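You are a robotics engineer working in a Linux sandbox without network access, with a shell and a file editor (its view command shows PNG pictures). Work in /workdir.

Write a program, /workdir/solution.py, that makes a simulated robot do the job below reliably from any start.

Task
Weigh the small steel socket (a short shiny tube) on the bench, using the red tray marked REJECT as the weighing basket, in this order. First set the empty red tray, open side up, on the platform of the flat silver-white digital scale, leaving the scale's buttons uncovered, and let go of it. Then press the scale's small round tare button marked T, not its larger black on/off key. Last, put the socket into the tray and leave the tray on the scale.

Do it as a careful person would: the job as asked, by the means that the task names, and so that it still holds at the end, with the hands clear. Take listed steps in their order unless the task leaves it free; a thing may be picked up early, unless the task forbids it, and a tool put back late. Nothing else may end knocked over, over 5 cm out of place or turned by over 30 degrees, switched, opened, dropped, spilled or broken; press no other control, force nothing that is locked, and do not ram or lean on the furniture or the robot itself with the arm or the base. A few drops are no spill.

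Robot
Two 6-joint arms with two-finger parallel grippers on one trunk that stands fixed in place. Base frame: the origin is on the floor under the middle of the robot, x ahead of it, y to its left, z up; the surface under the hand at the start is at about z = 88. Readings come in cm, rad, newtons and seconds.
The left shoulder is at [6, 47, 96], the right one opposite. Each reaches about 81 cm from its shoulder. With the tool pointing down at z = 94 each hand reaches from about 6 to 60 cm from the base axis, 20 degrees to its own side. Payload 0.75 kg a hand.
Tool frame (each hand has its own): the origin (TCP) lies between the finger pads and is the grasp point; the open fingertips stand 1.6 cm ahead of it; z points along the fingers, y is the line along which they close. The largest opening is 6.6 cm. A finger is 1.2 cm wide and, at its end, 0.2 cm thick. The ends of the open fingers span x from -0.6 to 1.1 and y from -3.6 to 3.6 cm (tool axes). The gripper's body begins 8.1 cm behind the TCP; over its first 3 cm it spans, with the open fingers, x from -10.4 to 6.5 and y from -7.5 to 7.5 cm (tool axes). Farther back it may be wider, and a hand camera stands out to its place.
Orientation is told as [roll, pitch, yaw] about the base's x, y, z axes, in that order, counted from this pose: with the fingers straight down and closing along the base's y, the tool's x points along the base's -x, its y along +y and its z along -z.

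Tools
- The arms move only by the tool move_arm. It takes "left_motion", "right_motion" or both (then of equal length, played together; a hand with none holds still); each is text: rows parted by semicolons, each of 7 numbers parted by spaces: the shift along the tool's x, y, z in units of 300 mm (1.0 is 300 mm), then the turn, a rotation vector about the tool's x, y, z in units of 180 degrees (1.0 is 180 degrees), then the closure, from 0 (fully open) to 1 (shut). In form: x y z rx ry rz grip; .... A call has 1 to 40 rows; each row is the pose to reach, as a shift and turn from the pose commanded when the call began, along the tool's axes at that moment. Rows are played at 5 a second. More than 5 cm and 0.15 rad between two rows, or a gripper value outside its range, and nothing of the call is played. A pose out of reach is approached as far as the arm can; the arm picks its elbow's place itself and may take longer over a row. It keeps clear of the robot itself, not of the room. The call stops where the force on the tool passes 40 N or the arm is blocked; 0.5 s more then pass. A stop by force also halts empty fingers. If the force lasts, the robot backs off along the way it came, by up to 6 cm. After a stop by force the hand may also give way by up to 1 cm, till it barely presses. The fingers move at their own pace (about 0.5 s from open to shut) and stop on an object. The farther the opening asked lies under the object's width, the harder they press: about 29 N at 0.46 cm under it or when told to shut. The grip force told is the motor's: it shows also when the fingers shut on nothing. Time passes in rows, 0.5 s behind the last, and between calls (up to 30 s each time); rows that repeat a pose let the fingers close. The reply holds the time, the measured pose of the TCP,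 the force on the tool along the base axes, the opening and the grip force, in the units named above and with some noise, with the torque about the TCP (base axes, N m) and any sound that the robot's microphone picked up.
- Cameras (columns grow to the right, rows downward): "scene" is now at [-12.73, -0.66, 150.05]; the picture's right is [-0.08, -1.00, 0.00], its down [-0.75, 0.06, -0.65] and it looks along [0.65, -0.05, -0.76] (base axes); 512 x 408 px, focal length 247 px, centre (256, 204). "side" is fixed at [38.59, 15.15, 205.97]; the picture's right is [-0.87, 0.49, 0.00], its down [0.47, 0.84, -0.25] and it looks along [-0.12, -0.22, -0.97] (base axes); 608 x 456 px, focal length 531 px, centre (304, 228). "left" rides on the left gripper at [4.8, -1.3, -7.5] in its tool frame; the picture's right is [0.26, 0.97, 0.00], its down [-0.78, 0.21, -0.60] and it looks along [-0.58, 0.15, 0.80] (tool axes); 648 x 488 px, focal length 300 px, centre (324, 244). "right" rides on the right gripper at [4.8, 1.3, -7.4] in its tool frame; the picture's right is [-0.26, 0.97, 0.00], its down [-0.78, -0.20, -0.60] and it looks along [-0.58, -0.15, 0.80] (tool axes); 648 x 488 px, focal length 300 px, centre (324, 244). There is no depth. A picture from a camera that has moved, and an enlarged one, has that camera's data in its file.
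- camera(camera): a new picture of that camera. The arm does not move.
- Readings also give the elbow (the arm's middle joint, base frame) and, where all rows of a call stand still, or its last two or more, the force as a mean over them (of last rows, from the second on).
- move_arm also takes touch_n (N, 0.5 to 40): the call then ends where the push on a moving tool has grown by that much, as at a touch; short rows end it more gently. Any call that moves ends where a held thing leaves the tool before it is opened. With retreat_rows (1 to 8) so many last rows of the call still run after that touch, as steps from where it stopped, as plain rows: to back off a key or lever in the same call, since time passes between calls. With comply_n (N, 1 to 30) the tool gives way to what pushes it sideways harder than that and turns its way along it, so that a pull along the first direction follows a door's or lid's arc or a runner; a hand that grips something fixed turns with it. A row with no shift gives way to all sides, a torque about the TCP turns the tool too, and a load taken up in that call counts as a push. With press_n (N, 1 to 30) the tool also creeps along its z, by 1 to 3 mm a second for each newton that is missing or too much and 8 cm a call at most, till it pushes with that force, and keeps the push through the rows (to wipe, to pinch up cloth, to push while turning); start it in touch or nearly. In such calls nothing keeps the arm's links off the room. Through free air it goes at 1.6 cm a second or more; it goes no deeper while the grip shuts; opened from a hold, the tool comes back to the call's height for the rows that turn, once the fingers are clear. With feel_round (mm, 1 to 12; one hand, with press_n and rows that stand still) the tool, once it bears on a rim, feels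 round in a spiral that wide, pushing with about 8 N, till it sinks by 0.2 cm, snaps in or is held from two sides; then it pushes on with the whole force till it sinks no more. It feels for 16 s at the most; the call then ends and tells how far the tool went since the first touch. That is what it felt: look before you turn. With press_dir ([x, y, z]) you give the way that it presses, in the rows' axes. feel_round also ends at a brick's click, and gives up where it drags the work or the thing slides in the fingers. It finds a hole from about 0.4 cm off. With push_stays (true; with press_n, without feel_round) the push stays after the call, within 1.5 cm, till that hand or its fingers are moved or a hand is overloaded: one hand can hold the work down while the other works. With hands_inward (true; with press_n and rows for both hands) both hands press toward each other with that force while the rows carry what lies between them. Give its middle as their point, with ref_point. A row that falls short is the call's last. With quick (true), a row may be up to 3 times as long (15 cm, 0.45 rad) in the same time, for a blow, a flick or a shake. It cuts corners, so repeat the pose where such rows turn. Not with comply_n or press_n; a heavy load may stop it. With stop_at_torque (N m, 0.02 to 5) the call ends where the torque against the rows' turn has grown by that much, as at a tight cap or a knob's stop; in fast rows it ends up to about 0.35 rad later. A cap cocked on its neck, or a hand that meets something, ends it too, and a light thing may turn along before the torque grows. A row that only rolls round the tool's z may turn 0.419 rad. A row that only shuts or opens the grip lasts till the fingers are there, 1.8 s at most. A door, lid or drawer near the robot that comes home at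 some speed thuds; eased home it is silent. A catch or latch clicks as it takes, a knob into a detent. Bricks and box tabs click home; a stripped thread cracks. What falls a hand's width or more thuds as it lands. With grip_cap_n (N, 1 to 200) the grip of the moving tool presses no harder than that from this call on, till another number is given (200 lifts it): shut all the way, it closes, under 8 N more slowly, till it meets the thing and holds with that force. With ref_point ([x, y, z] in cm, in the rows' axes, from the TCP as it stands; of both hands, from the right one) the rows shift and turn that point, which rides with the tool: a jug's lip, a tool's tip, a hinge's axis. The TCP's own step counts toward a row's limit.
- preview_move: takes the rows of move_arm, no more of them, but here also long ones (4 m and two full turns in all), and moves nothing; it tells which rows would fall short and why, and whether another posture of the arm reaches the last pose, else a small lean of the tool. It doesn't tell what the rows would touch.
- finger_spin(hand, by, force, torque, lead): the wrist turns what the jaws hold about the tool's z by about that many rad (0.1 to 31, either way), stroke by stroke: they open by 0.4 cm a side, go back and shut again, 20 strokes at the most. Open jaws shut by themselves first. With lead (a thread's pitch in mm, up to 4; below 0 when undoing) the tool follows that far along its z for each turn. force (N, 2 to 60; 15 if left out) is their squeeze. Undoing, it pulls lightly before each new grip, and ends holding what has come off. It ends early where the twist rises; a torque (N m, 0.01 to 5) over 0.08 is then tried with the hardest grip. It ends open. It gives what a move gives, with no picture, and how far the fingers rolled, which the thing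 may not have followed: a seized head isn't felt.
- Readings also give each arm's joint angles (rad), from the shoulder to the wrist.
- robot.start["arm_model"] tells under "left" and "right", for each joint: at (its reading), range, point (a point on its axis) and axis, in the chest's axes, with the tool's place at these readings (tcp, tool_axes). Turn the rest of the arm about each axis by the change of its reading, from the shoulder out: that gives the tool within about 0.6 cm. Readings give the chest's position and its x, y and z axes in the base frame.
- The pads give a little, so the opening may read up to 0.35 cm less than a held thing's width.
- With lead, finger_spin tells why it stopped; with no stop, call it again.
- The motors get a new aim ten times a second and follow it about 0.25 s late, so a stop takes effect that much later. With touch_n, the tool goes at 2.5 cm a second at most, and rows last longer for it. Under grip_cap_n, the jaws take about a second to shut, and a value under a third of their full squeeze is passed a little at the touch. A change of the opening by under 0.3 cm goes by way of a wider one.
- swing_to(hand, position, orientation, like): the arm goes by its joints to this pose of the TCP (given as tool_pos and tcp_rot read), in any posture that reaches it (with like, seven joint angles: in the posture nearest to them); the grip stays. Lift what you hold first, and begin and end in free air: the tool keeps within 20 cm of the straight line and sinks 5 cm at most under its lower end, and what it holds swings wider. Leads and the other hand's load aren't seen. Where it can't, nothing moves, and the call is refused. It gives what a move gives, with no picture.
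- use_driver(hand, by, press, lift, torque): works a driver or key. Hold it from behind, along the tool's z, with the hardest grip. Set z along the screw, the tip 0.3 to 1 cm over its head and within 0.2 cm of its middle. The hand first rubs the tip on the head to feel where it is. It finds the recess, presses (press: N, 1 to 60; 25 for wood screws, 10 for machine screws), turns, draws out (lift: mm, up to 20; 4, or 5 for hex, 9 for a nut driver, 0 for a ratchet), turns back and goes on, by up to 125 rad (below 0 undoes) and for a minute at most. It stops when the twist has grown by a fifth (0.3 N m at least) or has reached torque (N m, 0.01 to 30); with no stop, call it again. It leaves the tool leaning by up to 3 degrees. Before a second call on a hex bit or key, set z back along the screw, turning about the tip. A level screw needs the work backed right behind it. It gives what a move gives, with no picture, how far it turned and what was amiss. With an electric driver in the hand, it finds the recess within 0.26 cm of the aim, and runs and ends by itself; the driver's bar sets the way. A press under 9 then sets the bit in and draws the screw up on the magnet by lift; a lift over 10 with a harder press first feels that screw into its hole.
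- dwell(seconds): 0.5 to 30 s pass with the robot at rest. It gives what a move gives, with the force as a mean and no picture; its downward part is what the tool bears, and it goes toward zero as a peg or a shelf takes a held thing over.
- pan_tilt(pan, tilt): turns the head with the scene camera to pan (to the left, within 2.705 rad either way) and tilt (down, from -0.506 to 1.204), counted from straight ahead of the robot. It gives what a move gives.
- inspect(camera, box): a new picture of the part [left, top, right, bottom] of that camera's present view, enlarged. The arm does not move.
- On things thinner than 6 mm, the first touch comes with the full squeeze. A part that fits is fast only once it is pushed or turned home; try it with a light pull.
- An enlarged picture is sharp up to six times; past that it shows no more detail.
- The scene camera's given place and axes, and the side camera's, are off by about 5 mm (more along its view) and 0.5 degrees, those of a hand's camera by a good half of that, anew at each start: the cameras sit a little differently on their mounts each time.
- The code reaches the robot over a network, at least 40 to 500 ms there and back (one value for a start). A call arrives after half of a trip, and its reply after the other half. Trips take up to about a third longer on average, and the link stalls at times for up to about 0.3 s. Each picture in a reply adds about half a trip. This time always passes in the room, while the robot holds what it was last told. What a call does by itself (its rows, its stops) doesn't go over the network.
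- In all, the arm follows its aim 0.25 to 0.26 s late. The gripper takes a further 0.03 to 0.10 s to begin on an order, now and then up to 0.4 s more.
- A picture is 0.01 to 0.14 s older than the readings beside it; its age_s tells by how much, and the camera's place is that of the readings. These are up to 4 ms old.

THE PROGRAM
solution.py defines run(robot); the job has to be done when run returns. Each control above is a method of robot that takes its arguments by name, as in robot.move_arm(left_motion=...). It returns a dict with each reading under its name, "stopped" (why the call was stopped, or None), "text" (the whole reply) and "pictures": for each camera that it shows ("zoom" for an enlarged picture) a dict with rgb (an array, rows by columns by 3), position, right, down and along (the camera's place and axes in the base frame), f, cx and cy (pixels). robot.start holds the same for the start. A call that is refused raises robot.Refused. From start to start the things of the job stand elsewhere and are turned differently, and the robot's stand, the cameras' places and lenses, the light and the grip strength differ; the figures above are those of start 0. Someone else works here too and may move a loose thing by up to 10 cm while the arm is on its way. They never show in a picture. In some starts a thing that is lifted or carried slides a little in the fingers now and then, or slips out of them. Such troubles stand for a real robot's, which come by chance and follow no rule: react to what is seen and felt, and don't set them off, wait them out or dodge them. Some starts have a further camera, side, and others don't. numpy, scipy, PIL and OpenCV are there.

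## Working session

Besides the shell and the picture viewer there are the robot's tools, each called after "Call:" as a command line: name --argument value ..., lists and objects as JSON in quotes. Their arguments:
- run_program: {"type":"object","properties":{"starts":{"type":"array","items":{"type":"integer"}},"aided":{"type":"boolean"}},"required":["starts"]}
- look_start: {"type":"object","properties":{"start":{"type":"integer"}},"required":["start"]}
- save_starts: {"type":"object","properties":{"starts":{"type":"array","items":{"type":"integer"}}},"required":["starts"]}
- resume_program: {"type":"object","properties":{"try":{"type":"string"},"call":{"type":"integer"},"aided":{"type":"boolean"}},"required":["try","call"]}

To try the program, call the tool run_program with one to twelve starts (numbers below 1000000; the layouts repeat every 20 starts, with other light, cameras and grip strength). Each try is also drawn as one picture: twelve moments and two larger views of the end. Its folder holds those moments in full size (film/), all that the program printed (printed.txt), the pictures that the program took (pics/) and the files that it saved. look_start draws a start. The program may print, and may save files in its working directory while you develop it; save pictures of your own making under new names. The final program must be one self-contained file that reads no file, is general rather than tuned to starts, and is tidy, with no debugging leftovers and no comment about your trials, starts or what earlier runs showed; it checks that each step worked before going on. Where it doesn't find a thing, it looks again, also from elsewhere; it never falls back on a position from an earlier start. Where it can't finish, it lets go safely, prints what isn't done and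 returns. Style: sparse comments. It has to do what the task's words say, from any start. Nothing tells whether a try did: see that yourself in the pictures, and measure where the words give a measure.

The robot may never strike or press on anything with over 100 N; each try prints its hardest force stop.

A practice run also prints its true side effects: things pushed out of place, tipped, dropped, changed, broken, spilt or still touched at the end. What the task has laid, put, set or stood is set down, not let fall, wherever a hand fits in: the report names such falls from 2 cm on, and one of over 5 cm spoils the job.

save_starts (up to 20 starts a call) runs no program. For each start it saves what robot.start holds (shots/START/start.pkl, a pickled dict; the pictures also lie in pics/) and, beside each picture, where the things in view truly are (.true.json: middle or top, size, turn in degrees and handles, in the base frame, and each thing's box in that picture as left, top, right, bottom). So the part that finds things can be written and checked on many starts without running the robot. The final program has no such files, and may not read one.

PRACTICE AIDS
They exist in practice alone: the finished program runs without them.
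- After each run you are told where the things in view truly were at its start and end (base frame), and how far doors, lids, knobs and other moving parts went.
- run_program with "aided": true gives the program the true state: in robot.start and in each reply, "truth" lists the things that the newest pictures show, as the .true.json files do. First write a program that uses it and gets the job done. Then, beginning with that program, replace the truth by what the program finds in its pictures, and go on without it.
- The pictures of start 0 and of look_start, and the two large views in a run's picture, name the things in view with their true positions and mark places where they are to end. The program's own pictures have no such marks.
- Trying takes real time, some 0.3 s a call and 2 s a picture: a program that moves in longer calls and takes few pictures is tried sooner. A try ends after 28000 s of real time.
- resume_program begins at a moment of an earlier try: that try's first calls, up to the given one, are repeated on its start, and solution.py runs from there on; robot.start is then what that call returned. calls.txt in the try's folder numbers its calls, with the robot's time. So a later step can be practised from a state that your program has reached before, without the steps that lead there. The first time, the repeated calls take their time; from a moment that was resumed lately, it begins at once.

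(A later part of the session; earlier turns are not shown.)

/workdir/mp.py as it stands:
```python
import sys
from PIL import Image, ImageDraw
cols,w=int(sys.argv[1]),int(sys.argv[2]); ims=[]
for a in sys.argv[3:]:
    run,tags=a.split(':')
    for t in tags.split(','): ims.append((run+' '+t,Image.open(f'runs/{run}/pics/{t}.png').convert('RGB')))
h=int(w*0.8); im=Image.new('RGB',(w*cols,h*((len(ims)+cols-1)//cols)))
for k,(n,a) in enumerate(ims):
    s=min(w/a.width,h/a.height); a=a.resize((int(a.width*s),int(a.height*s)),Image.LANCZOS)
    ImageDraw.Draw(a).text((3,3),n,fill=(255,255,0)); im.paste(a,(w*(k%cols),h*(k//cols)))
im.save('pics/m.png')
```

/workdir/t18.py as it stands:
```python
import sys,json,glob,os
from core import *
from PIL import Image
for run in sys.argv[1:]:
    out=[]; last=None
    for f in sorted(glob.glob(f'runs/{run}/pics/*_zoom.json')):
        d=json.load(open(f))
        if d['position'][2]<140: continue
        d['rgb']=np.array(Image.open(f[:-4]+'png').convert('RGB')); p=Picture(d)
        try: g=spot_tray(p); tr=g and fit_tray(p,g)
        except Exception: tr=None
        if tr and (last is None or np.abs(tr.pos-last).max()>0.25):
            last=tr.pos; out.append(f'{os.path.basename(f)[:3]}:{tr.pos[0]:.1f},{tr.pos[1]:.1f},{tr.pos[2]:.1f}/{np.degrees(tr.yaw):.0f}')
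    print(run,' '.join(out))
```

View /workdir/pics/m.png

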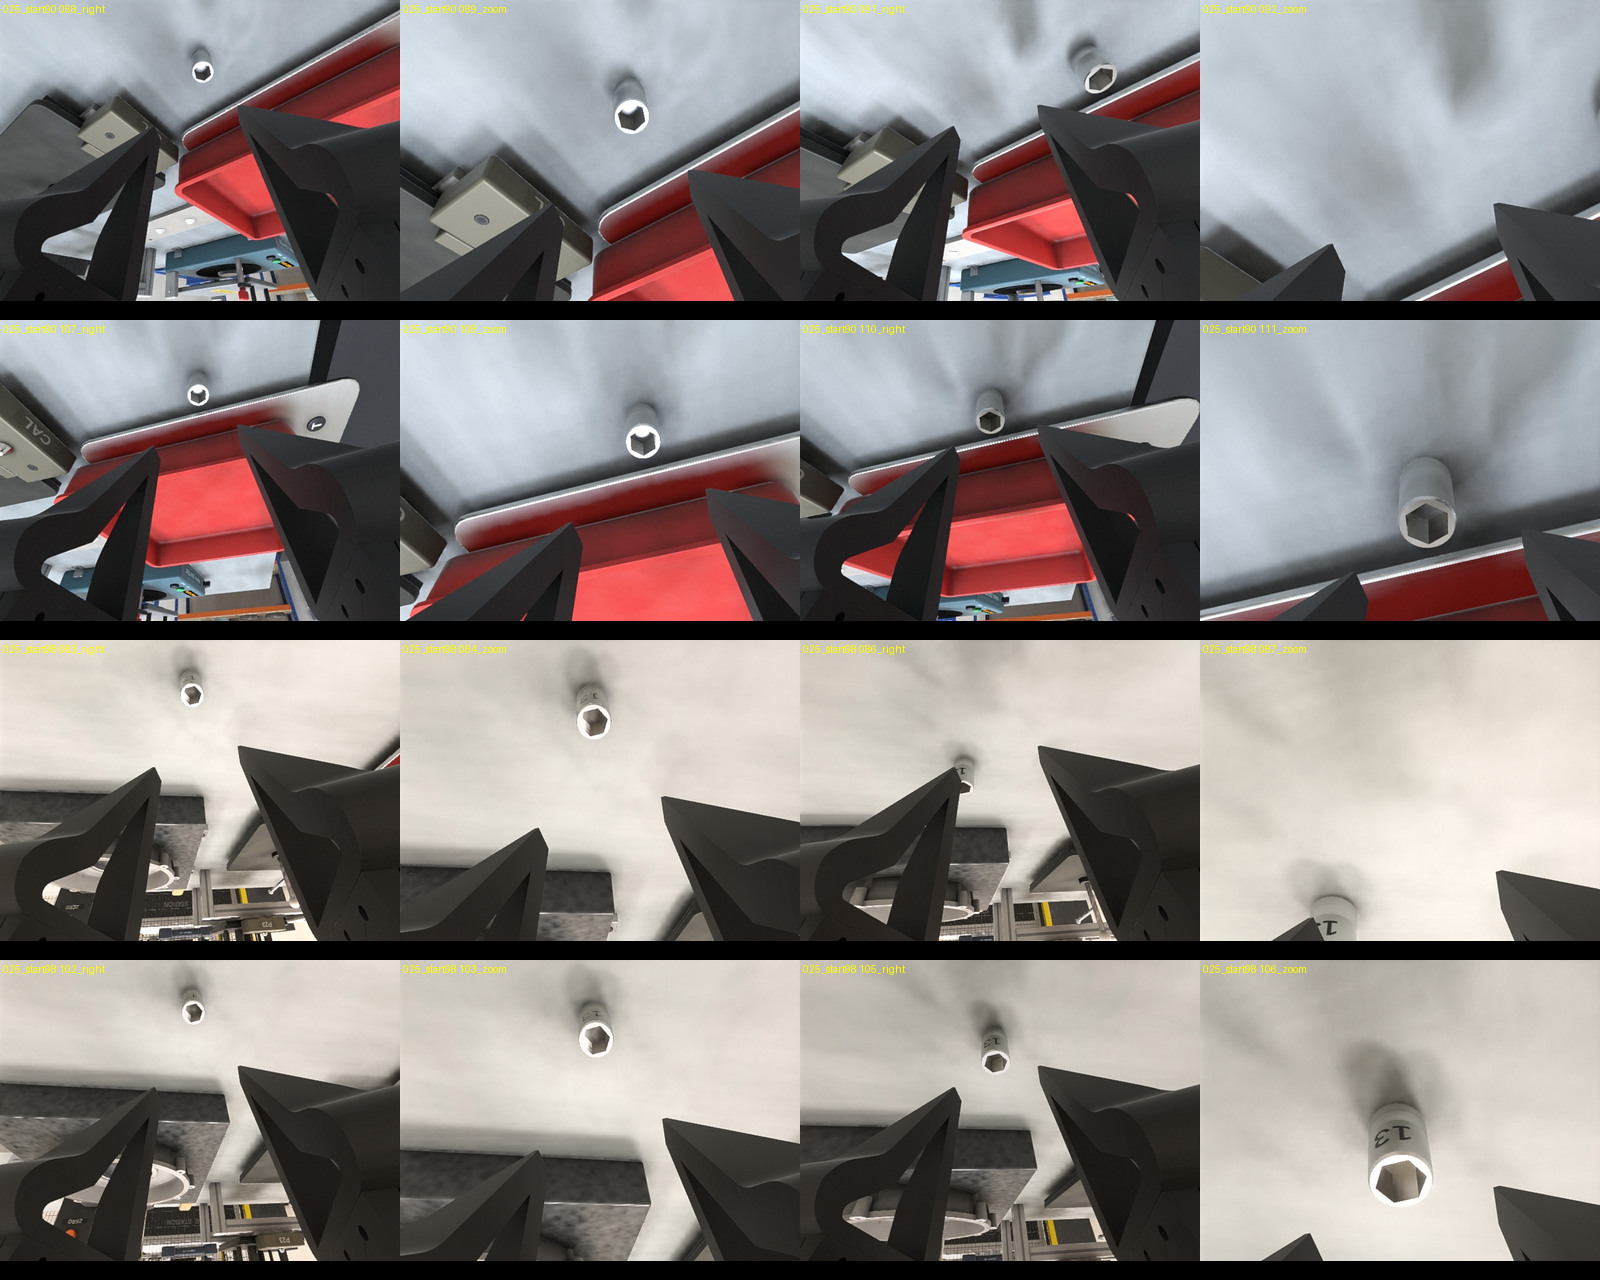

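```bash
cd /workdir; args=""; for k in $(seq 88 99); do t=$(ls runs/025_start$k/pics | grep '_zoom.png' | tail -3 | head -1 | sed 's/.png//'); t2=$(ls runs/025_start$k/pics | grep '_zoom.png' | tail -2 | head -1 | sed 's/.png//'); args="$args 025_start$k:$t2"; done; python3 mp.py 4 400 $args
```

```text
(no output)
```

View /workdir/pics/m.png

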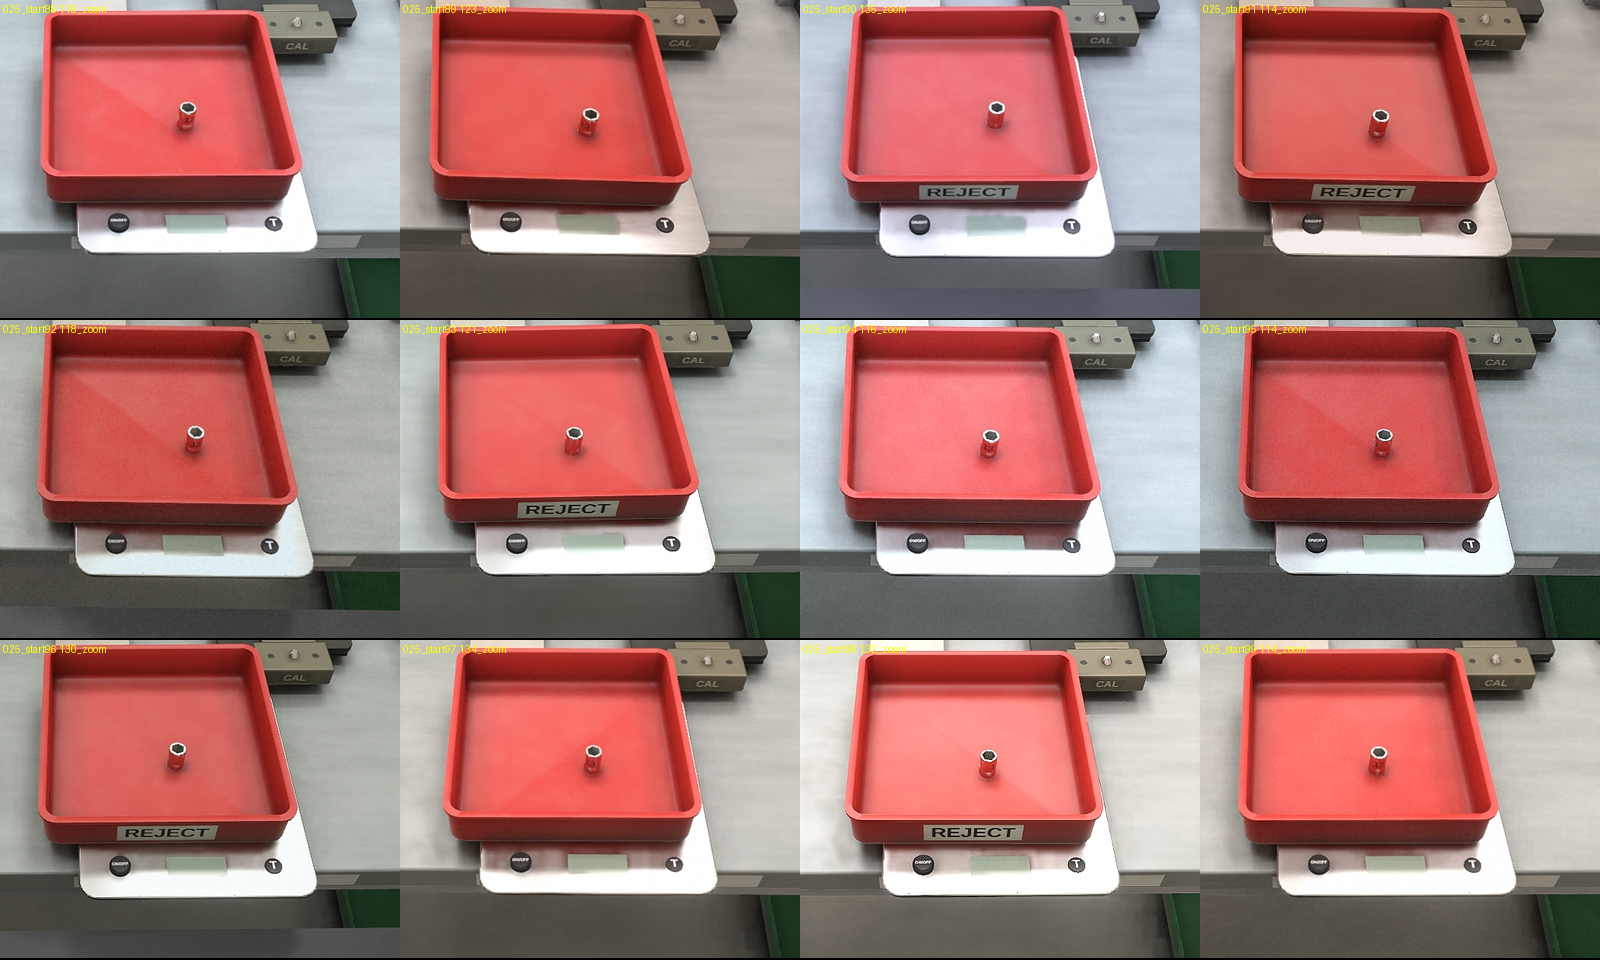

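Call:
run_program --starts '[100,101,102,103,104,105,106,107]'

```text
start 100: the program ran to its end; ended at 117 s after 100 calls; force stops 0; side effects: none; picture: runs/026_start100/film.png
truly, at the start (base frame, cm): parts tray middle [35.5, 21.1, 90.5], turned 3.0 degrees; parts scale pan top [34.5, -17.5, 89.8], turned -90.0 degrees; parts scale tare button middle [21.6, -25.3, 89.9], slid to -0.0 (shut 0.0, open 0.2); socket middle [42.2, -51.7, 89.4], turned -105.0 degrees; tester power switch middle [47.4, 39.2, 90.8], turned to 40.0 degrees (shut -40.0, open 40.0); parts scale middle [32.7, -17.5, 88.9], turned -90.0 degrees; scale power key middle [21.6, -9.7, 90.1], slid to -0.0 (shut 0.0, open 0.3); leak test button middle [52.2, 23.0, 94.4], slid to -0.0 (shut 0.0, open 0.3); tester reset button middle [52.2, 18.0, 94.4], slid to -0.0 (shut 0.0, open 0.3); leak tester lid middle [70.9, 27.0, 98.9], turned to -0.0 degrees (shut 0.0, open 100.0); lid latch middle [60.0, 13.8, 101.2], turned to 0.0 degrees (shut 0.0, open 95.0); calibration pallet middle [62.8, -32.5, 95.3], turned -90.0 degrees
truly, at the end (base frame, cm): parts tray middle [36.5, -14.9, 92.3], turned 0.0 degrees; parts scale pan top [34.5, -17.5, 89.8], turned -90.0 degrees; socket middle [34.3, -19.1, 91.6], turned -74.0 degrees; tester power switch middle [47.4, 39.2, 90.8], turned to 40.0 degrees (shut -40.0, open 40.0); cast housing middle [62.8, -65.0, 94.7], turned -90.0 degrees; parts scale middle [32.7, -17.5, 88.9], turned -90.0 degrees; leak test button middle [52.2, 23.0, 94.4], slid to -0.0 (shut 0.0, open 0.3)
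truly, parts that move: parts scale tare button slides from 0 (shut) to 2 (open) mm: -0 at the start, -0 to 2 on the way, -0 at the end; tester power switch turns from -40 (shut) to 40 (open) degrees: 40 at the start, 40 to 40 on the way, 40 at the end; scale power key slides from 0 (shut) to 3 (open) mm: -0 at the start, -0 to -0 on the way, -0 at the end; leak test button slides from 0 (shut) to 3 (open) mm: -0 at the start, -0 to -0 on the way, -0 at the end; tester reset button slides from 0 (shut) to 3 (open) mm: -0 at the start, -0 to -0 on the way, -0 at the end; leak tester lid turns from 0 (shut) to 100 (open) degrees: -0 at the start, -0 to -0 on the way, -0 at the end; lid latch turns from 0 (shut) to 95 (open) degrees: 0 at the start, 0 to 0 on the way, 0 at the end; probe plunger slides from 0 (shut) to 60 (open) mm: -0 at the start, -0 to -0 on the way, -0 at the end
Done: the tray is on the scale, the scale was tared and the socket is in the tray.

start 101: the program ran to its end; ended at 192 s after 155 calls; force stops 0; side effects: none; picture: runs/026_start101/film.png
truly, at the start (base frame, cm): parts tray middle [38.4, 22.5, 90.5], turned 10.0 degrees; parts scale pan top [39.5, -7.5, 89.8], turned -90.0 degrees; parts scale tare button middle [26.6, -15.3, 89.9], slid to -0.0 (shut 0.0, open 0.2); socket middle [28.6, -32.5, 89.4], turned 142.0 degrees; scale power key middle [26.6, 0.3, 90.1], slid to -0.0 (shut 0.0, open 0.3); parts scale middle [37.7, -7.5, 88.9], turned -90.0 degrees; tester reset button middle [57.2, 28.0, 94.4], slid to -0.0 (shut 0.0, open 0.3); leak test button middle [57.2, 33.0, 94.4], slid to -0.0 (shut 0.0, open 0.3); lid latch middle [65.0, 23.8, 101.2], turned to 0.0 degrees (shut 0.0, open 95.0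); calibration pallet middle [67.8, -22.5, 95.3], turned -90.0 degrees
truly, at the end (base frame, cm): parts tray middle [41.7, -4.8, 92.3], turned -1.0 degrees; parts scale pan top [39.5, -7.5, 89.8], turned -90.0 degrees; parts scale tare button middle [26.6, -15.3, 89.9], slid to -0.0 (shut 0.0, open 0.2); socket middle [39.7, -7.6, 91.6], turned 173.0 degrees; tester power switch middle [52.4, 49.2, 90.8], turned to 40.0 degrees (shut -40.0, open 40.0); leak test button middle [57.2, 33.0, 94.4], slid to -0.0 (shut 0.0, open 0.3); setting block middle [58.0, -73.5, 89.0], turned -94.0 degrees; tester reset button middle [57.2, 28.0, 94.4], slid to -0.0 (shut 0.0, open 0.3)
truly, parts that move: parts scale tare button slides from 0 (shut) to 2 (open) mm: -0 at the start, -0 to 2 on the way, -0 at the end; scale power key slides from 0 (shut) to 3 (open) mm: -0 at the start, -0 to -0 on the way, -0 at the end; tester reset button slides from 0 (shut) to 3 (open) mm: -0 at the start, -0 to -0 on the way, -0 at the end; leak test button slides from 0 (shut) to 3 (open) mm: -0 at the start, -0 to -0 on the way, -0 at the end; lid latch turns from 0 (shut) to 95 (open) degrees: 0 at the start, 0 to 0 on the way, 0 at the end; tester power switch turns from -40 (shut) to 40 (open) degrees: 40 at the start, 40 to 40 on the way, 40 at the end; leak tester lid turns from 0 (shut) to 100 (open) degrees: -0 at the start, -0 to -0 on the way, -0 at the end
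Done: the tray is on the scale, the scale was tared and the socket is in the tray.

start 102: the program ran to its end; ended at 121 s after 99 calls; force stops 0; side effects: none; picture: runs/026_start102/film.png
truly, at the start (base frame, cm): parts tray middle [39.1, 14.1, 90.5], turned -161.0 degrees; parts scale pan top [39.5, -17.5, 89.8], turned -90.0 degrees; parts scale tare button middle [26.6, -25.3, 89.9], slid to -0.0 (shut 0.0, open 0.2); socket middle [38.8, -48.4, 89.4], turned -142.0 degrees; parts scale middle [37.7, -17.5, 88.9], turned -90.0 degrees; tester power switch middle [52.4, 39.2, 90.8], turned to 40.0 degrees (shut -40.0, open 40.0); scale power key middle [26.6, -9.7, 90.1], slid to -0.0 (shut 0.0, open 0.3); leak test button middle [57.2, 23.0, 94.4], slid to -0.0 (shut 0.0, open 0.3)
truly, at the end (base frame, cm): parts tray middle [41.6, -14.8, 92.3], turned -180.0 degrees; parts scale pan top [39.5, -17.5, 89.8], turned -90.0 degrees; parts scale tare button middle [26.6, -25.3, 89.9], slid to -0.0 (shut 0.0, open 0.2); socket middle [39.1, -17.2, 91.6], turned -120.0 degrees; tester power switch middle [52.4, 39.2, 90.8], turned to 40.0 degrees (shut -40.0, open 40.0)
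truly, parts that move: parts scale tare button slides from 0 (shut) to 2 (open) mm: -0 at the start, -0 to 2 on the way, -0 at the end; tester power switch turns from -40 (shut) to 40 (open) degrees: 40 at the start, 40 to 40 on the way, 40 at the end; scale power key slides from 0 (shut) to 3 (open) mm: -0 at the start, -0 to -0 on the way, -0 at the end; leak test button slides from 0 (shut) to 3 (open) mm: -0 at the start, -0 to -0 on the way, -0 at the end; tester reset button slides from 0 (shut) to 3 (open) mm: -0 at the start, -0 to -0 on the way, -0 at the end; lid latch turns from 0 (shut) to 95 (open) degrees: 0 at the start, 0 to 0 on the way, 0 at the end; leak tester lid turns from 0 (shut) to 100 (open) degrees: -0 at the start, -0 to -0 on the way, -0 at the end; probe plunger slides from 0 (shut) to 60 (open) mm: -0 at the start, -0 to -0 on the way, -0 at the end
Done: the tray is on the scale, the scale was tared and the socket is in the tray.

start 103: the program ran to its end; ended at 119 s after 103 calls; force stops 0; side effects: none; picture: runs/026_start103/film.png
truly, at the start (base frame, cm): parts tray middle [39.2, 15.1, 90.5], turned 174.0 degrees; parts scale pan top [39.5, -12.5, 89.8], turned -90.0 degrees; parts scale tare button middle [26.6, -20.3, 89.9], slid to -0.0 (shut 0.0, open 0.2); socket middle [41.8, -39.8, 89.4], turned 131.0 degrees; scale power key middle [26.6, -4.7, 90.1], slid to -0.0 (shut 0.0, open 0.3); parts scale middle [37.7, -12.5, 88.9], turned -90.0 degrees; tester reset button middle [57.2, 23.0, 94.4], slid to -0.0 (shut 0.0, open 0.3); lid latch middle [65.0, 18.8, 101.2], turned to 0.0 degrees (shut 0.0, open 95.0); leak test button middle [57.2, 28.0, 94.4], slid to -0.0 (shut 0.0, open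 0.3); calibration pallet middle [67.8, -27.5, 95.3], turned -90.0 degrees
truly, at the end (base frame, cm): parts tray middle [41.4, -9.2, 92.3], turned 179.0 degrees; parts scale pan top [39.5, -12.5, 89.8], turned -90.0 degrees; parts scale tare button middle [26.6, -20.3, 89.9], slid to -0.0 (shut 0.0, open 0.2); socket middle [39.9, -12.5, 91.6], turned 172.0 degrees; tester power switch middle [52.4, 44.2, 90.8], turned to 40.0 degrees (shut -40.0, open 40.0); leak test button middle [57.2, 28.0, 94.4], slid to -0.0 (shut 0.0, open 0.3)
truly, parts that move: parts scale tare button slides from 0 (shut) to 2 (open) mm: -0 at the start, -0 to 2 on the way, -0 at the end; scale power key slides from 0 (shut) to 3 (open) mm: -0 at the start, -0 to -0 on the way, -0 at the end; tester reset button slides from 0 (shut) to 3 (open) mm: -0 at the start, -0 to -0 on the way, -0 at the end; lid latch turns from 0 (shut) to 95 (open) degrees: 0 at the start, 0 to 0 on the way, 0 at the end; leak test button slides from 0 (shut) to 3 (open) mm: -0 at the start, -0 to -0 on the way, -0 at the end; tester power switch turns from -40 (shut) to 40 (open) degrees: 40 at the start, 40 to 40 on the way, 40 at the end; leak tester lid turns from 0 (shut) to 100 (open) degrees: -0 at the start, -0 to -0 on the way, -0 at the end; probe plunger slides from 0 (shut) to 60 (open) mm: -0 at the start, -0 to -0 on the way, -0 at the end
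Done: the tray is on the scale, the scale was tared and the socket is in the tray.

start 104: the program ran to its end; ended at 184 s after 124 calls; force stops 0; side effects: none; picture: runs/026_start104/film.png
truly, at the start (base frame, cm): parts tray middle [39.3, 26.6, 90.5], turned 4.0 degrees; parts scale pan top [39.5, -7.5, 89.8], turned -90.0 degrees; parts scale tare button middle [26.6, -15.3, 89.9], slid to -0.0 (shut 0.0, open 0.2); socket middle [52.7, -35.2, 89.4], turned -127.0 degrees; scale power key middle [26.6, 0.3, 90.1], slid to -0.0 (shut 0.0, open 0.3); parts scale middle [37.7, -7.5, 88.9], turned -90.0 degrees; tester reset button middle [57.2, 28.0, 94.4], slid to -0.0 (shut 0.0, open 0.3); lid latch middle [65.0, 23.8, 101.2], turned to 0.0 degrees (shut 0.0, open 95.0); leak test button middle [57.2, 33.0, 94.4], slid to -0.0 (shut 0.0, open 0.3)
truly, at the end (base frame, cm): parts tray middle [41.5, -4.9, 92.3], turned 0.0 degrees; parts scale pan top [39.5, -7.5, 89.8], turned -90.0 degrees; parts scale tare button middle [26.6, -15.3, 89.9], slid to -0.0 (shut 0.0, open 0.2); socket middle [39.7, -7.3, 91.6], turned -74.0 degrees; tester power switch middle [52.4, 49.2, 90.8], turned to 40.0 degrees (shut -40.0, open 40.0); leak test button middle [57.2, 33.0, 94.4], slid to -0.0 (shut 0.0, open 0.3); setting block middle [58.0, -73.5, 89.0], turned -94.0 degrees
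truly, parts that move: parts scale tare button slides from 0 (shut) to 2 (open) mm: -0 at the start, -0 to 2 on the way, -0 at the end; scale power key slides from 0 (shut) to 3 (open) mm: -0 at the start, -0 to -0 on the way, -0 at the end; tester reset button slides from 0 (shut) to 3 (open) mm: -0 at the start, -0 to -0 on the way, -0 at the end; lid latch turns from 0 (shut) to 95 (open) degrees: 0 at the start, 0 to 0 on the way, 0 at the end; leak test button slides from 0 (shut) to 3 (open) mm: -0 at the start, -0 to -0 on the way, -0 at the end; tester power switch turns from -40 (shut) to 40 (open) degrees: 40 at the start, 40 to 40 on the way, 40 at the end; leak tester lid turns from 0 (shut) to 100 (open) degrees: -0 at the start, -0 to -0 on the way, -0 at the end; probe plunger slides from 0 (shut) to 60 (open) mm: -0 at the start, -0 to -0 on the way, -0 at the end
Done: the tray is on the scale, the scale was tared and the socket is in the tray.

start 105: the program ran to its end; ended at 130 s after 101 calls; force stops 0; side effects: none; picture: runs/026_start105/film.png
truly, at the start (base frame, cm): parts tray middle [37.3, 16.5, 90.5], turned 86.0 degrees; parts scale pan top [39.5, -12.5, 89.8], turned -90.0 degrees; parts scale tare button middle [26.6, -20.3, 89.9], slid to -0.0 (shut 0.0, open 0.2); socket middle [43.1, -37.2, 89.4], turned 28.0 degrees; scale power key middle [26.6, -4.7, 90.1], slid to -0.0 (shut 0.0, open 0.3); parts scale middle [37.7, -12.5, 88.9], turned -90.0 degrees; tester reset button middle [57.2, 23.0, 94.4], slid to -0.0 (shut 0.0, open 0.3); lid latch middle [65.0, 18.8, 101.2], turned to 0.0 degrees (shut 0.0, open 95.0); leak test button middle [57.2, 28.0, 94.4], slid to -0.0 (shut 0.0, open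 0.3)
truly, at the end (base frame, cm): parts tray middle [41.4, -9.9, 92.3], turned 90.0 degrees; parts scale pan top [39.5, -12.5, 89.8], turned -90.0 degrees; parts scale tare button middle [26.6, -20.3, 89.9], slid to -0.0 (shut 0.0, open 0.2); socket middle [39.0, -12.2, 91.6], turned 55.0 degrees; tester power switch middle [52.4, 44.2, 90.8], turned to 40.0 degrees (shut -40.0, open 40.0); leak test button middle [57.2, 28.0, 94.4], slid to -0.0 (shut 0.0, open 0.3)
truly, parts that move: parts scale tare button slides from 0 (shut) to 2 (open) mm: -0 at the start, -0 to 1.9 on the way, -0 at the end; scale power key slides from 0 (shut) to 3 (open) mm: -0 at the start, -0 to -0 on the way, -0 at the end; tester reset button slides from 0 (shut) to 3 (open) mm: -0 at the start, -0 to -0 on the way, -0 at the end; lid latch turns from 0 (shut) to 95 (open) degrees: 0 at the start, 0 to 0 on the way, 0 at the end; leak test button slides from 0 (shut) to 3 (open) mm: -0 at the start, -0 to -0 on the way, -0 at the end; tester power switch turns from -40 (shut) to 40 (open) degrees: 40 at the start, 40 to 40 on the way, 40 at the end; leak tester lid turns from 0 (shut) to 100 (open) degrees: -0 at the start, -0 to -0 on the way, -0 at the end; probe plunger slides from 0 (shut) to 60 (open) mm: -0 at the start, -0 to -0 on the way, -0 at the end
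Done: the tray is on the scale, the scale was tared and the socket is in the tray.

start 106: the program ran to its end; ended at 128 s after 105 calls; force stops 0; side effects: none; picture: runs/026_start106/film.png
truly, at the start (base frame, cm): parts tray middle [44.4, 24.2, 90.5], turned 17.0 degrees; parts scale pan top [44.5, -7.5, 89.8], turned -90.0 degrees; parts scale tare button middle [31.6, -15.3, 89.9], slid to -0.0 (shut 0.0, open 0.2); socket middle [46.9, -25.0, 89.4], turned -138.0 degrees; scale power key middle [31.6, 0.3, 90.1], slid to -0.0 (shut 0.0, open 0.3); parts scale middle [42.7, -7.5, 88.9], turned -90.0 degrees; tester reset button middle [62.2, 28.0, 94.4], slid to -0.0 (shut 0.0, open 0.3)
truly, at the end (base frame, cm): parts tray middle [46.4, -4.5, 92.3], turned 0.0 degrees; parts scale pan top [44.5, -7.5, 89.8], turned -90.0 degrees; parts scale tare button middle [31.6, -15.3, 89.9], slid to -0.0 (shut 0.0, open 0.2); socket middle [44.6, -8.2, 91.6], turned -151.0 degrees; tester power switch middle [57.4, 49.2, 90.8], turned to 40.0 degrees (shut -40.0, open 40.0)
truly, parts that move: parts scale tare button slides from 0 (shut) to 2 (open) mm: -0 at the start, -0 to 2 on the way, -0 at the end; scale power key slides from 0 (shut) to 3 (open) mm: -0 at the start, -0 to -0 on the way, -0 at the end; tester reset button slides from 0 (shut) to 3 (open) mm: -0 at the start, -0 to -0 on the way, -0 at the end; tester power switch turns from -40 (shut) to 40 (open) degrees: 40 at the start, 40 to 40 on the way, 40 at the end; leak test button slides from 0 (shut) to 3 (open) mm: -0 at the start, -0 to -0 on the way, -0 at the end; lid latch turns from 0 (shut) to 95 (open) degrees: 0 at the start, 0 to 0 on the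 way, 0 at the end; leak tester lid turns from 0 (shut) to 100 (open) degrees: -0 at the start, -0 to -0 on the way, -0 at the end
Done: the tray is on the scale, the scale was tared and the socket is in the tray.

start 107: the program ran to its end; ended at 142 s after 103 calls; force stops 0; side effects: none; picture: runs/026_start107/film.png
truly, at the start (base frame, cm): parts tray middle [33.6, 23.0, 90.5], turned 13.0 degrees; parts scale pan top [34.5, -12.5, 89.8], turned -90.0 degrees; parts scale tare button middle [21.6, -20.3, 89.9], slid to -0.0 (shut 0.0, open 0.2); socket middle [47.8, -41.5, 89.4], turned 124.0 degrees; parts scale middle [32.7, -12.5, 88.9], turned -90.0 degrees; scale power key middle [21.6, -4.7, 90.1], slid to -0.0 (shut 0.0, open 0.3); tester reset button middle [52.2, 23.0, 94.4], slid to -0.0 (shut 0.0, open 0.3); lid latch middle [60.0, 18.8, 101.2], turned to 0.0 degrees (shut 0.0, open 95.0); leak test button middle [52.2, 28.0, 94.4], slid to -0.0 (shut 0.0, open 0.3); calibration pallet middle [62.8, -27.5, 95.3], turned -90.0 degrees
truly, at the end (base frame, cm): parts tray middle [36.7, -9.9, 92.3], turned -1.0 degrees; parts scale pan top [34.5, -12.5, 89.8], turned -90.0 degrees; parts scale tare button middle [21.6, -20.3, 89.9], slid to -0.0 (shut 0.0, open 0.2); socket middle [33.5, -14.1, 91.6], turned -164.0 degrees; tester power switch middle [47.4, 44.2, 90.8], turned to 40.0 degrees (shut -40.0, open 40.0); leak test button middle [52.2, 28.0, 94.4], slid to -0.0 (shut 0.0, open 0.3); cast housing middle [62.8, -60.0, 94.7], turned -90.0 degrees; setting block middle [53.0, -78.5, 89.0], turned -94.0 degrees; tester reset button middle [52.2, 23.0, 94.4], slid to -0.0 (shut 0.0, open 0.3)
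truly, parts that move: parts scale tare button slides from 0 (shut) to 2 (open) mm: -0 at the start, -0 to 2 on the way, -0 at the end; scale power key slides from 0 (shut) to 3 (open) mm: -0 at the start, -0 to -0 on the way, -0 at the end; tester reset button slides from 0 (shut) to 3 (open) mm: -0 at the start, -0 to -0 on the way, -0 at the end; lid latch turns from 0 (shut) to 95 (open) degrees: 0 at the start, 0 to 0 on the way, 0 at the end; leak test button slides from 0 (shut) to 3 (open) mm: -0 at the start, -0 to -0 on the way, -0 at the end; tester power switch turns from -40 (shut) to 40 (open) degrees: 40 at the start, 40 to 40 on the way, 40 at the end; leak tester lid turns from 0 (shut) to 100 (open) degrees: -0 at the start, -0 to -0 on the way, -0 at the end; probe plunger slides from 0 (shut) to 60 (open) mm: -0 at the start, -0 to -0 on the way, -0 at the end
Done: the tray is on the scale, the scale was tared and the socket is in the tray.
```

```bash
cd /workdir; md5sum solution.py final_v4.py; for k in 100 101 102 103 104 105 106 107; do echo -n "$k "; awk '{printf "%s", substr($4,1,1)}' runs/026_start$k/calls.txt; echo; done; OMP_NUM_THREADS=1 python3 t18.py $(cd runs; ls -d 026_*); for k in 101 104; do ls runs/026_start$k/pics | grep png | sed 's/.png//' | tr '\n' ' '; echo; done
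```

```text
79eb2cb4ae8a3c20263b3920dc6ba0e3  solution.py
79eb2cb4ae8a3c20263b3920dc6ba0e3  final_v4.py
100 msmspccccicicimmicmicmimimimimimiimimimmmscicimmcimcimcimmmmmsciciiiiiimmcimcimcimcimmmmimmmmmscicii
101 msmspccccicicimmicmicmimimimimimimimimimimimimmmscicimmicmicmimimimimiimimimimmmscicimmcimcimcimmmmmsciciiiiimmcimcimmsciciiiimmcimcimcimcimmmmimmmmmscicii
102 msmspccccicicimmicmicmimimimimimiimimimmmscicimmcimcimcimmmmmsciciiiiimmcimcimcimcimmmmimmmmmscicii
103 msmspccccicicimmicmicmimimimimimiimimimimmmscicimmcimcimcimmmmmsciciiiiiiimmcimcimcimcimmmmimmmmmscicii
104 msmspccccicicimmicmicmimimimimmmscicimmicmicmimimimimimiimimimmmscicimmcimcimcimmmmmsciciiiiiiimmcimcimcimcimmmmimmmmmscicii
105 msmspccccicicimmicmicmimimimimimiimimimmmscicimmcimcimcimmmmmsciciiiiiiimmcimcimcimcimmmmimmmmmscicii
106 msmspccccicicimmicmicmimimimimimiimimimimmmscicimmcimcimcimmmmmsciciiiiiiiiimmcimcimcimcimmmmimmmmmscicii
107 msmspccccicicimmicmicmimimimimimimiimimimmmscicimmcimcimcimmmmmsciciiiiiiimmcimcimcimcimmmmimmmmmscicii
026_start100 011:36.6,20.8,92.8/3 028:36.6,20.3,92.8/3 030:35.2,20.2,94.7/3 033:35.2,20.2,97.0/3 036:36.2,2.1,97.4/0 038:38.0,-15.4,95.9/1 042:37.5,-15.4,94.8/-0 052:37.6,-15.4,94.5/-1
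026_start101 011:39.0,22.7,93.1/9 031:37.6,22.5,93.4/10 033:37.9,22.5,96.4/10 035:38.1,22.5,97.4/10 038:40.3,13.1,96.2/0 041:40.6,12.6,96.0/0 050:40.5,12.9,95.5/0 053:40.6,13.0,94.8/0 060:40.6,12.2,94.2/0 078:40.1,12.4,95.2/3 080:39.8,12.0,97.0/1 083:42.3,-4.8,97.9/-1 086:42.2,-4.9,96.2/-1 089:42.2,-4.8,95.1/-1
026_start102 011:39.5,14.8,93.0/19 031:38.4,15.3,96.1/19 033:38.4,15.1,97.0/19 036:40.2,2.8,98.2/1 039:42.4,-14.7,96.5/-0 042:42.1,-14.4,94.9/0
026_start103 011:40.5,14.7,91.9/-7 031:39.3,14.5,93.6/-5 033:39.4,14.6,96.2/-5 036:41.3,7.0,97.0/0 038:43.0,-10.5,95.4/-0 042:42.7,-10.6,94.4/-0 044:42.7,-10.2,94.5/-1 047:42.7,-9.8,93.9/-1
026_start104 012:39.2,27.0,92.2/5 029:39.2,26.3,92.2/5 032:37.8,26.5,95.0/4 034:37.7,26.5,92.3/5 056:37.7,25.8,92.3/4 059:36.3,25.9,95.2/4 061:36.3,26.0,96.4/4 064:39.9,12.7,96.8/1 067:42.1,-4.7,95.8/1 073:41.6,-4.6,94.3/0
026_start105 011:37.6,17.0,92.1/-4 028:37.6,16.4,92.1/-4 031:36.2,16.5,93.8/-4 033:36.0,16.6,96.2/-4 036:40.6,7.8,97.2/0 039:42.6,-9.6,95.2/1 042:42.1,-9.7,94.6/0 045:41.9,-9.5,93.8/-0
026_start106 011:45.3,24.3,93.0/17 028:45.2,24.7,93.0/17 031:43.9,24.6,95.9/17 033:44.0,24.6,97.1/17 036:45.6,12.4,97.9/-0 039:47.4,-5.0,95.8/-1 045:47.3,-4.9,95.2/-1 047:47.2,-4.7,94.7/-1
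026_start107 012:33.2,23.3,93.1/13 029:33.3,22.9,93.1/13 032:31.9,23.2,96.3/13 035:34.9,7.2,96.0/2 037:35.0,6.9,96.2/2 039:35.0,6.9,97.2/2 042:36.1,-9.5,97.7/0 045:36.0,-9.7,95.8/-0 048:36.2,-9.9,95.1/-1
000_left 000_right 000_scene 000_side 007_scene 008_left 009_right 010_scene 011_zoom 012_scene 013_zoom 014_scene 015_zoom 018_zoom 019_left 022_zoom 023_left 025_zoom 028_zoom 031_zoom 033_zoom 035_zoom 038_zoom 041_zoom 043_zoom 045_zoom 048_zoom 050_zoom 053_zoom 059_scene 060_zoom 061_scene 062_zoom 066_zoom 067_left 069_zoom 070_left 073_zoom 075_zoom 078_zoom 080_zoom 083_zoom 084_zoom 086_zoom 089_zoom 091_zoom 098_scene 099_zoom 100_scene 101_zoom 104_right 106_zoom 108_right 109_zoom 111_right 112_zoom 121_scene 122_zoom 123_scene 124_zoom 125_zoom 126_zoom 127_zoom 128_zoom 132_right 133_zoom 135_right 136_zoom 141_scene 142_zoom 143_scene 144_zoom 145_zoom 146_zoom 147_zoom 151_right 152_zoom 154_right 155_zoom 157_right 158_zoom 160_right 161_zoom 167_zoom 176_scene 177_zoom 178_scene 179_zoom 180_zoom 
000_left 000_right 000_scene 000_side 008_scene 009_left 010_right 011_scene 012_zoom 013_scene 014_zoom 015_scene 016_zoom 020_zoom 021_left 023_zoom 024_left 027_zoom 029_zoom 032_zoom 034_zoom 040_scene 041_zoom 042_scene 043_zoom 047_zoom 048_left 050_zoom 051_left 054_zoom 056_zoom 059_zoom 061_zoom 064_zoom 067_zoom 068_zoom 070_zoom 073_zoom 080_scene 081_zoom 082_scene 083_zoom 087_right 088_zoom 090_right 091_zoom 094_right 095_zoom 104_scene 105_zoom 106_scene 107_zoom 108_zoom 109_zoom 110_zoom 111_zoom 113_zoom 114_zoom 118_right 119_zoom 121_right 122_zoom 124_right 125_zoom 128_right 129_zoom 135_zoom 143_scene 144_zoom 145_scene 146_zoom 147_zoom 
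```

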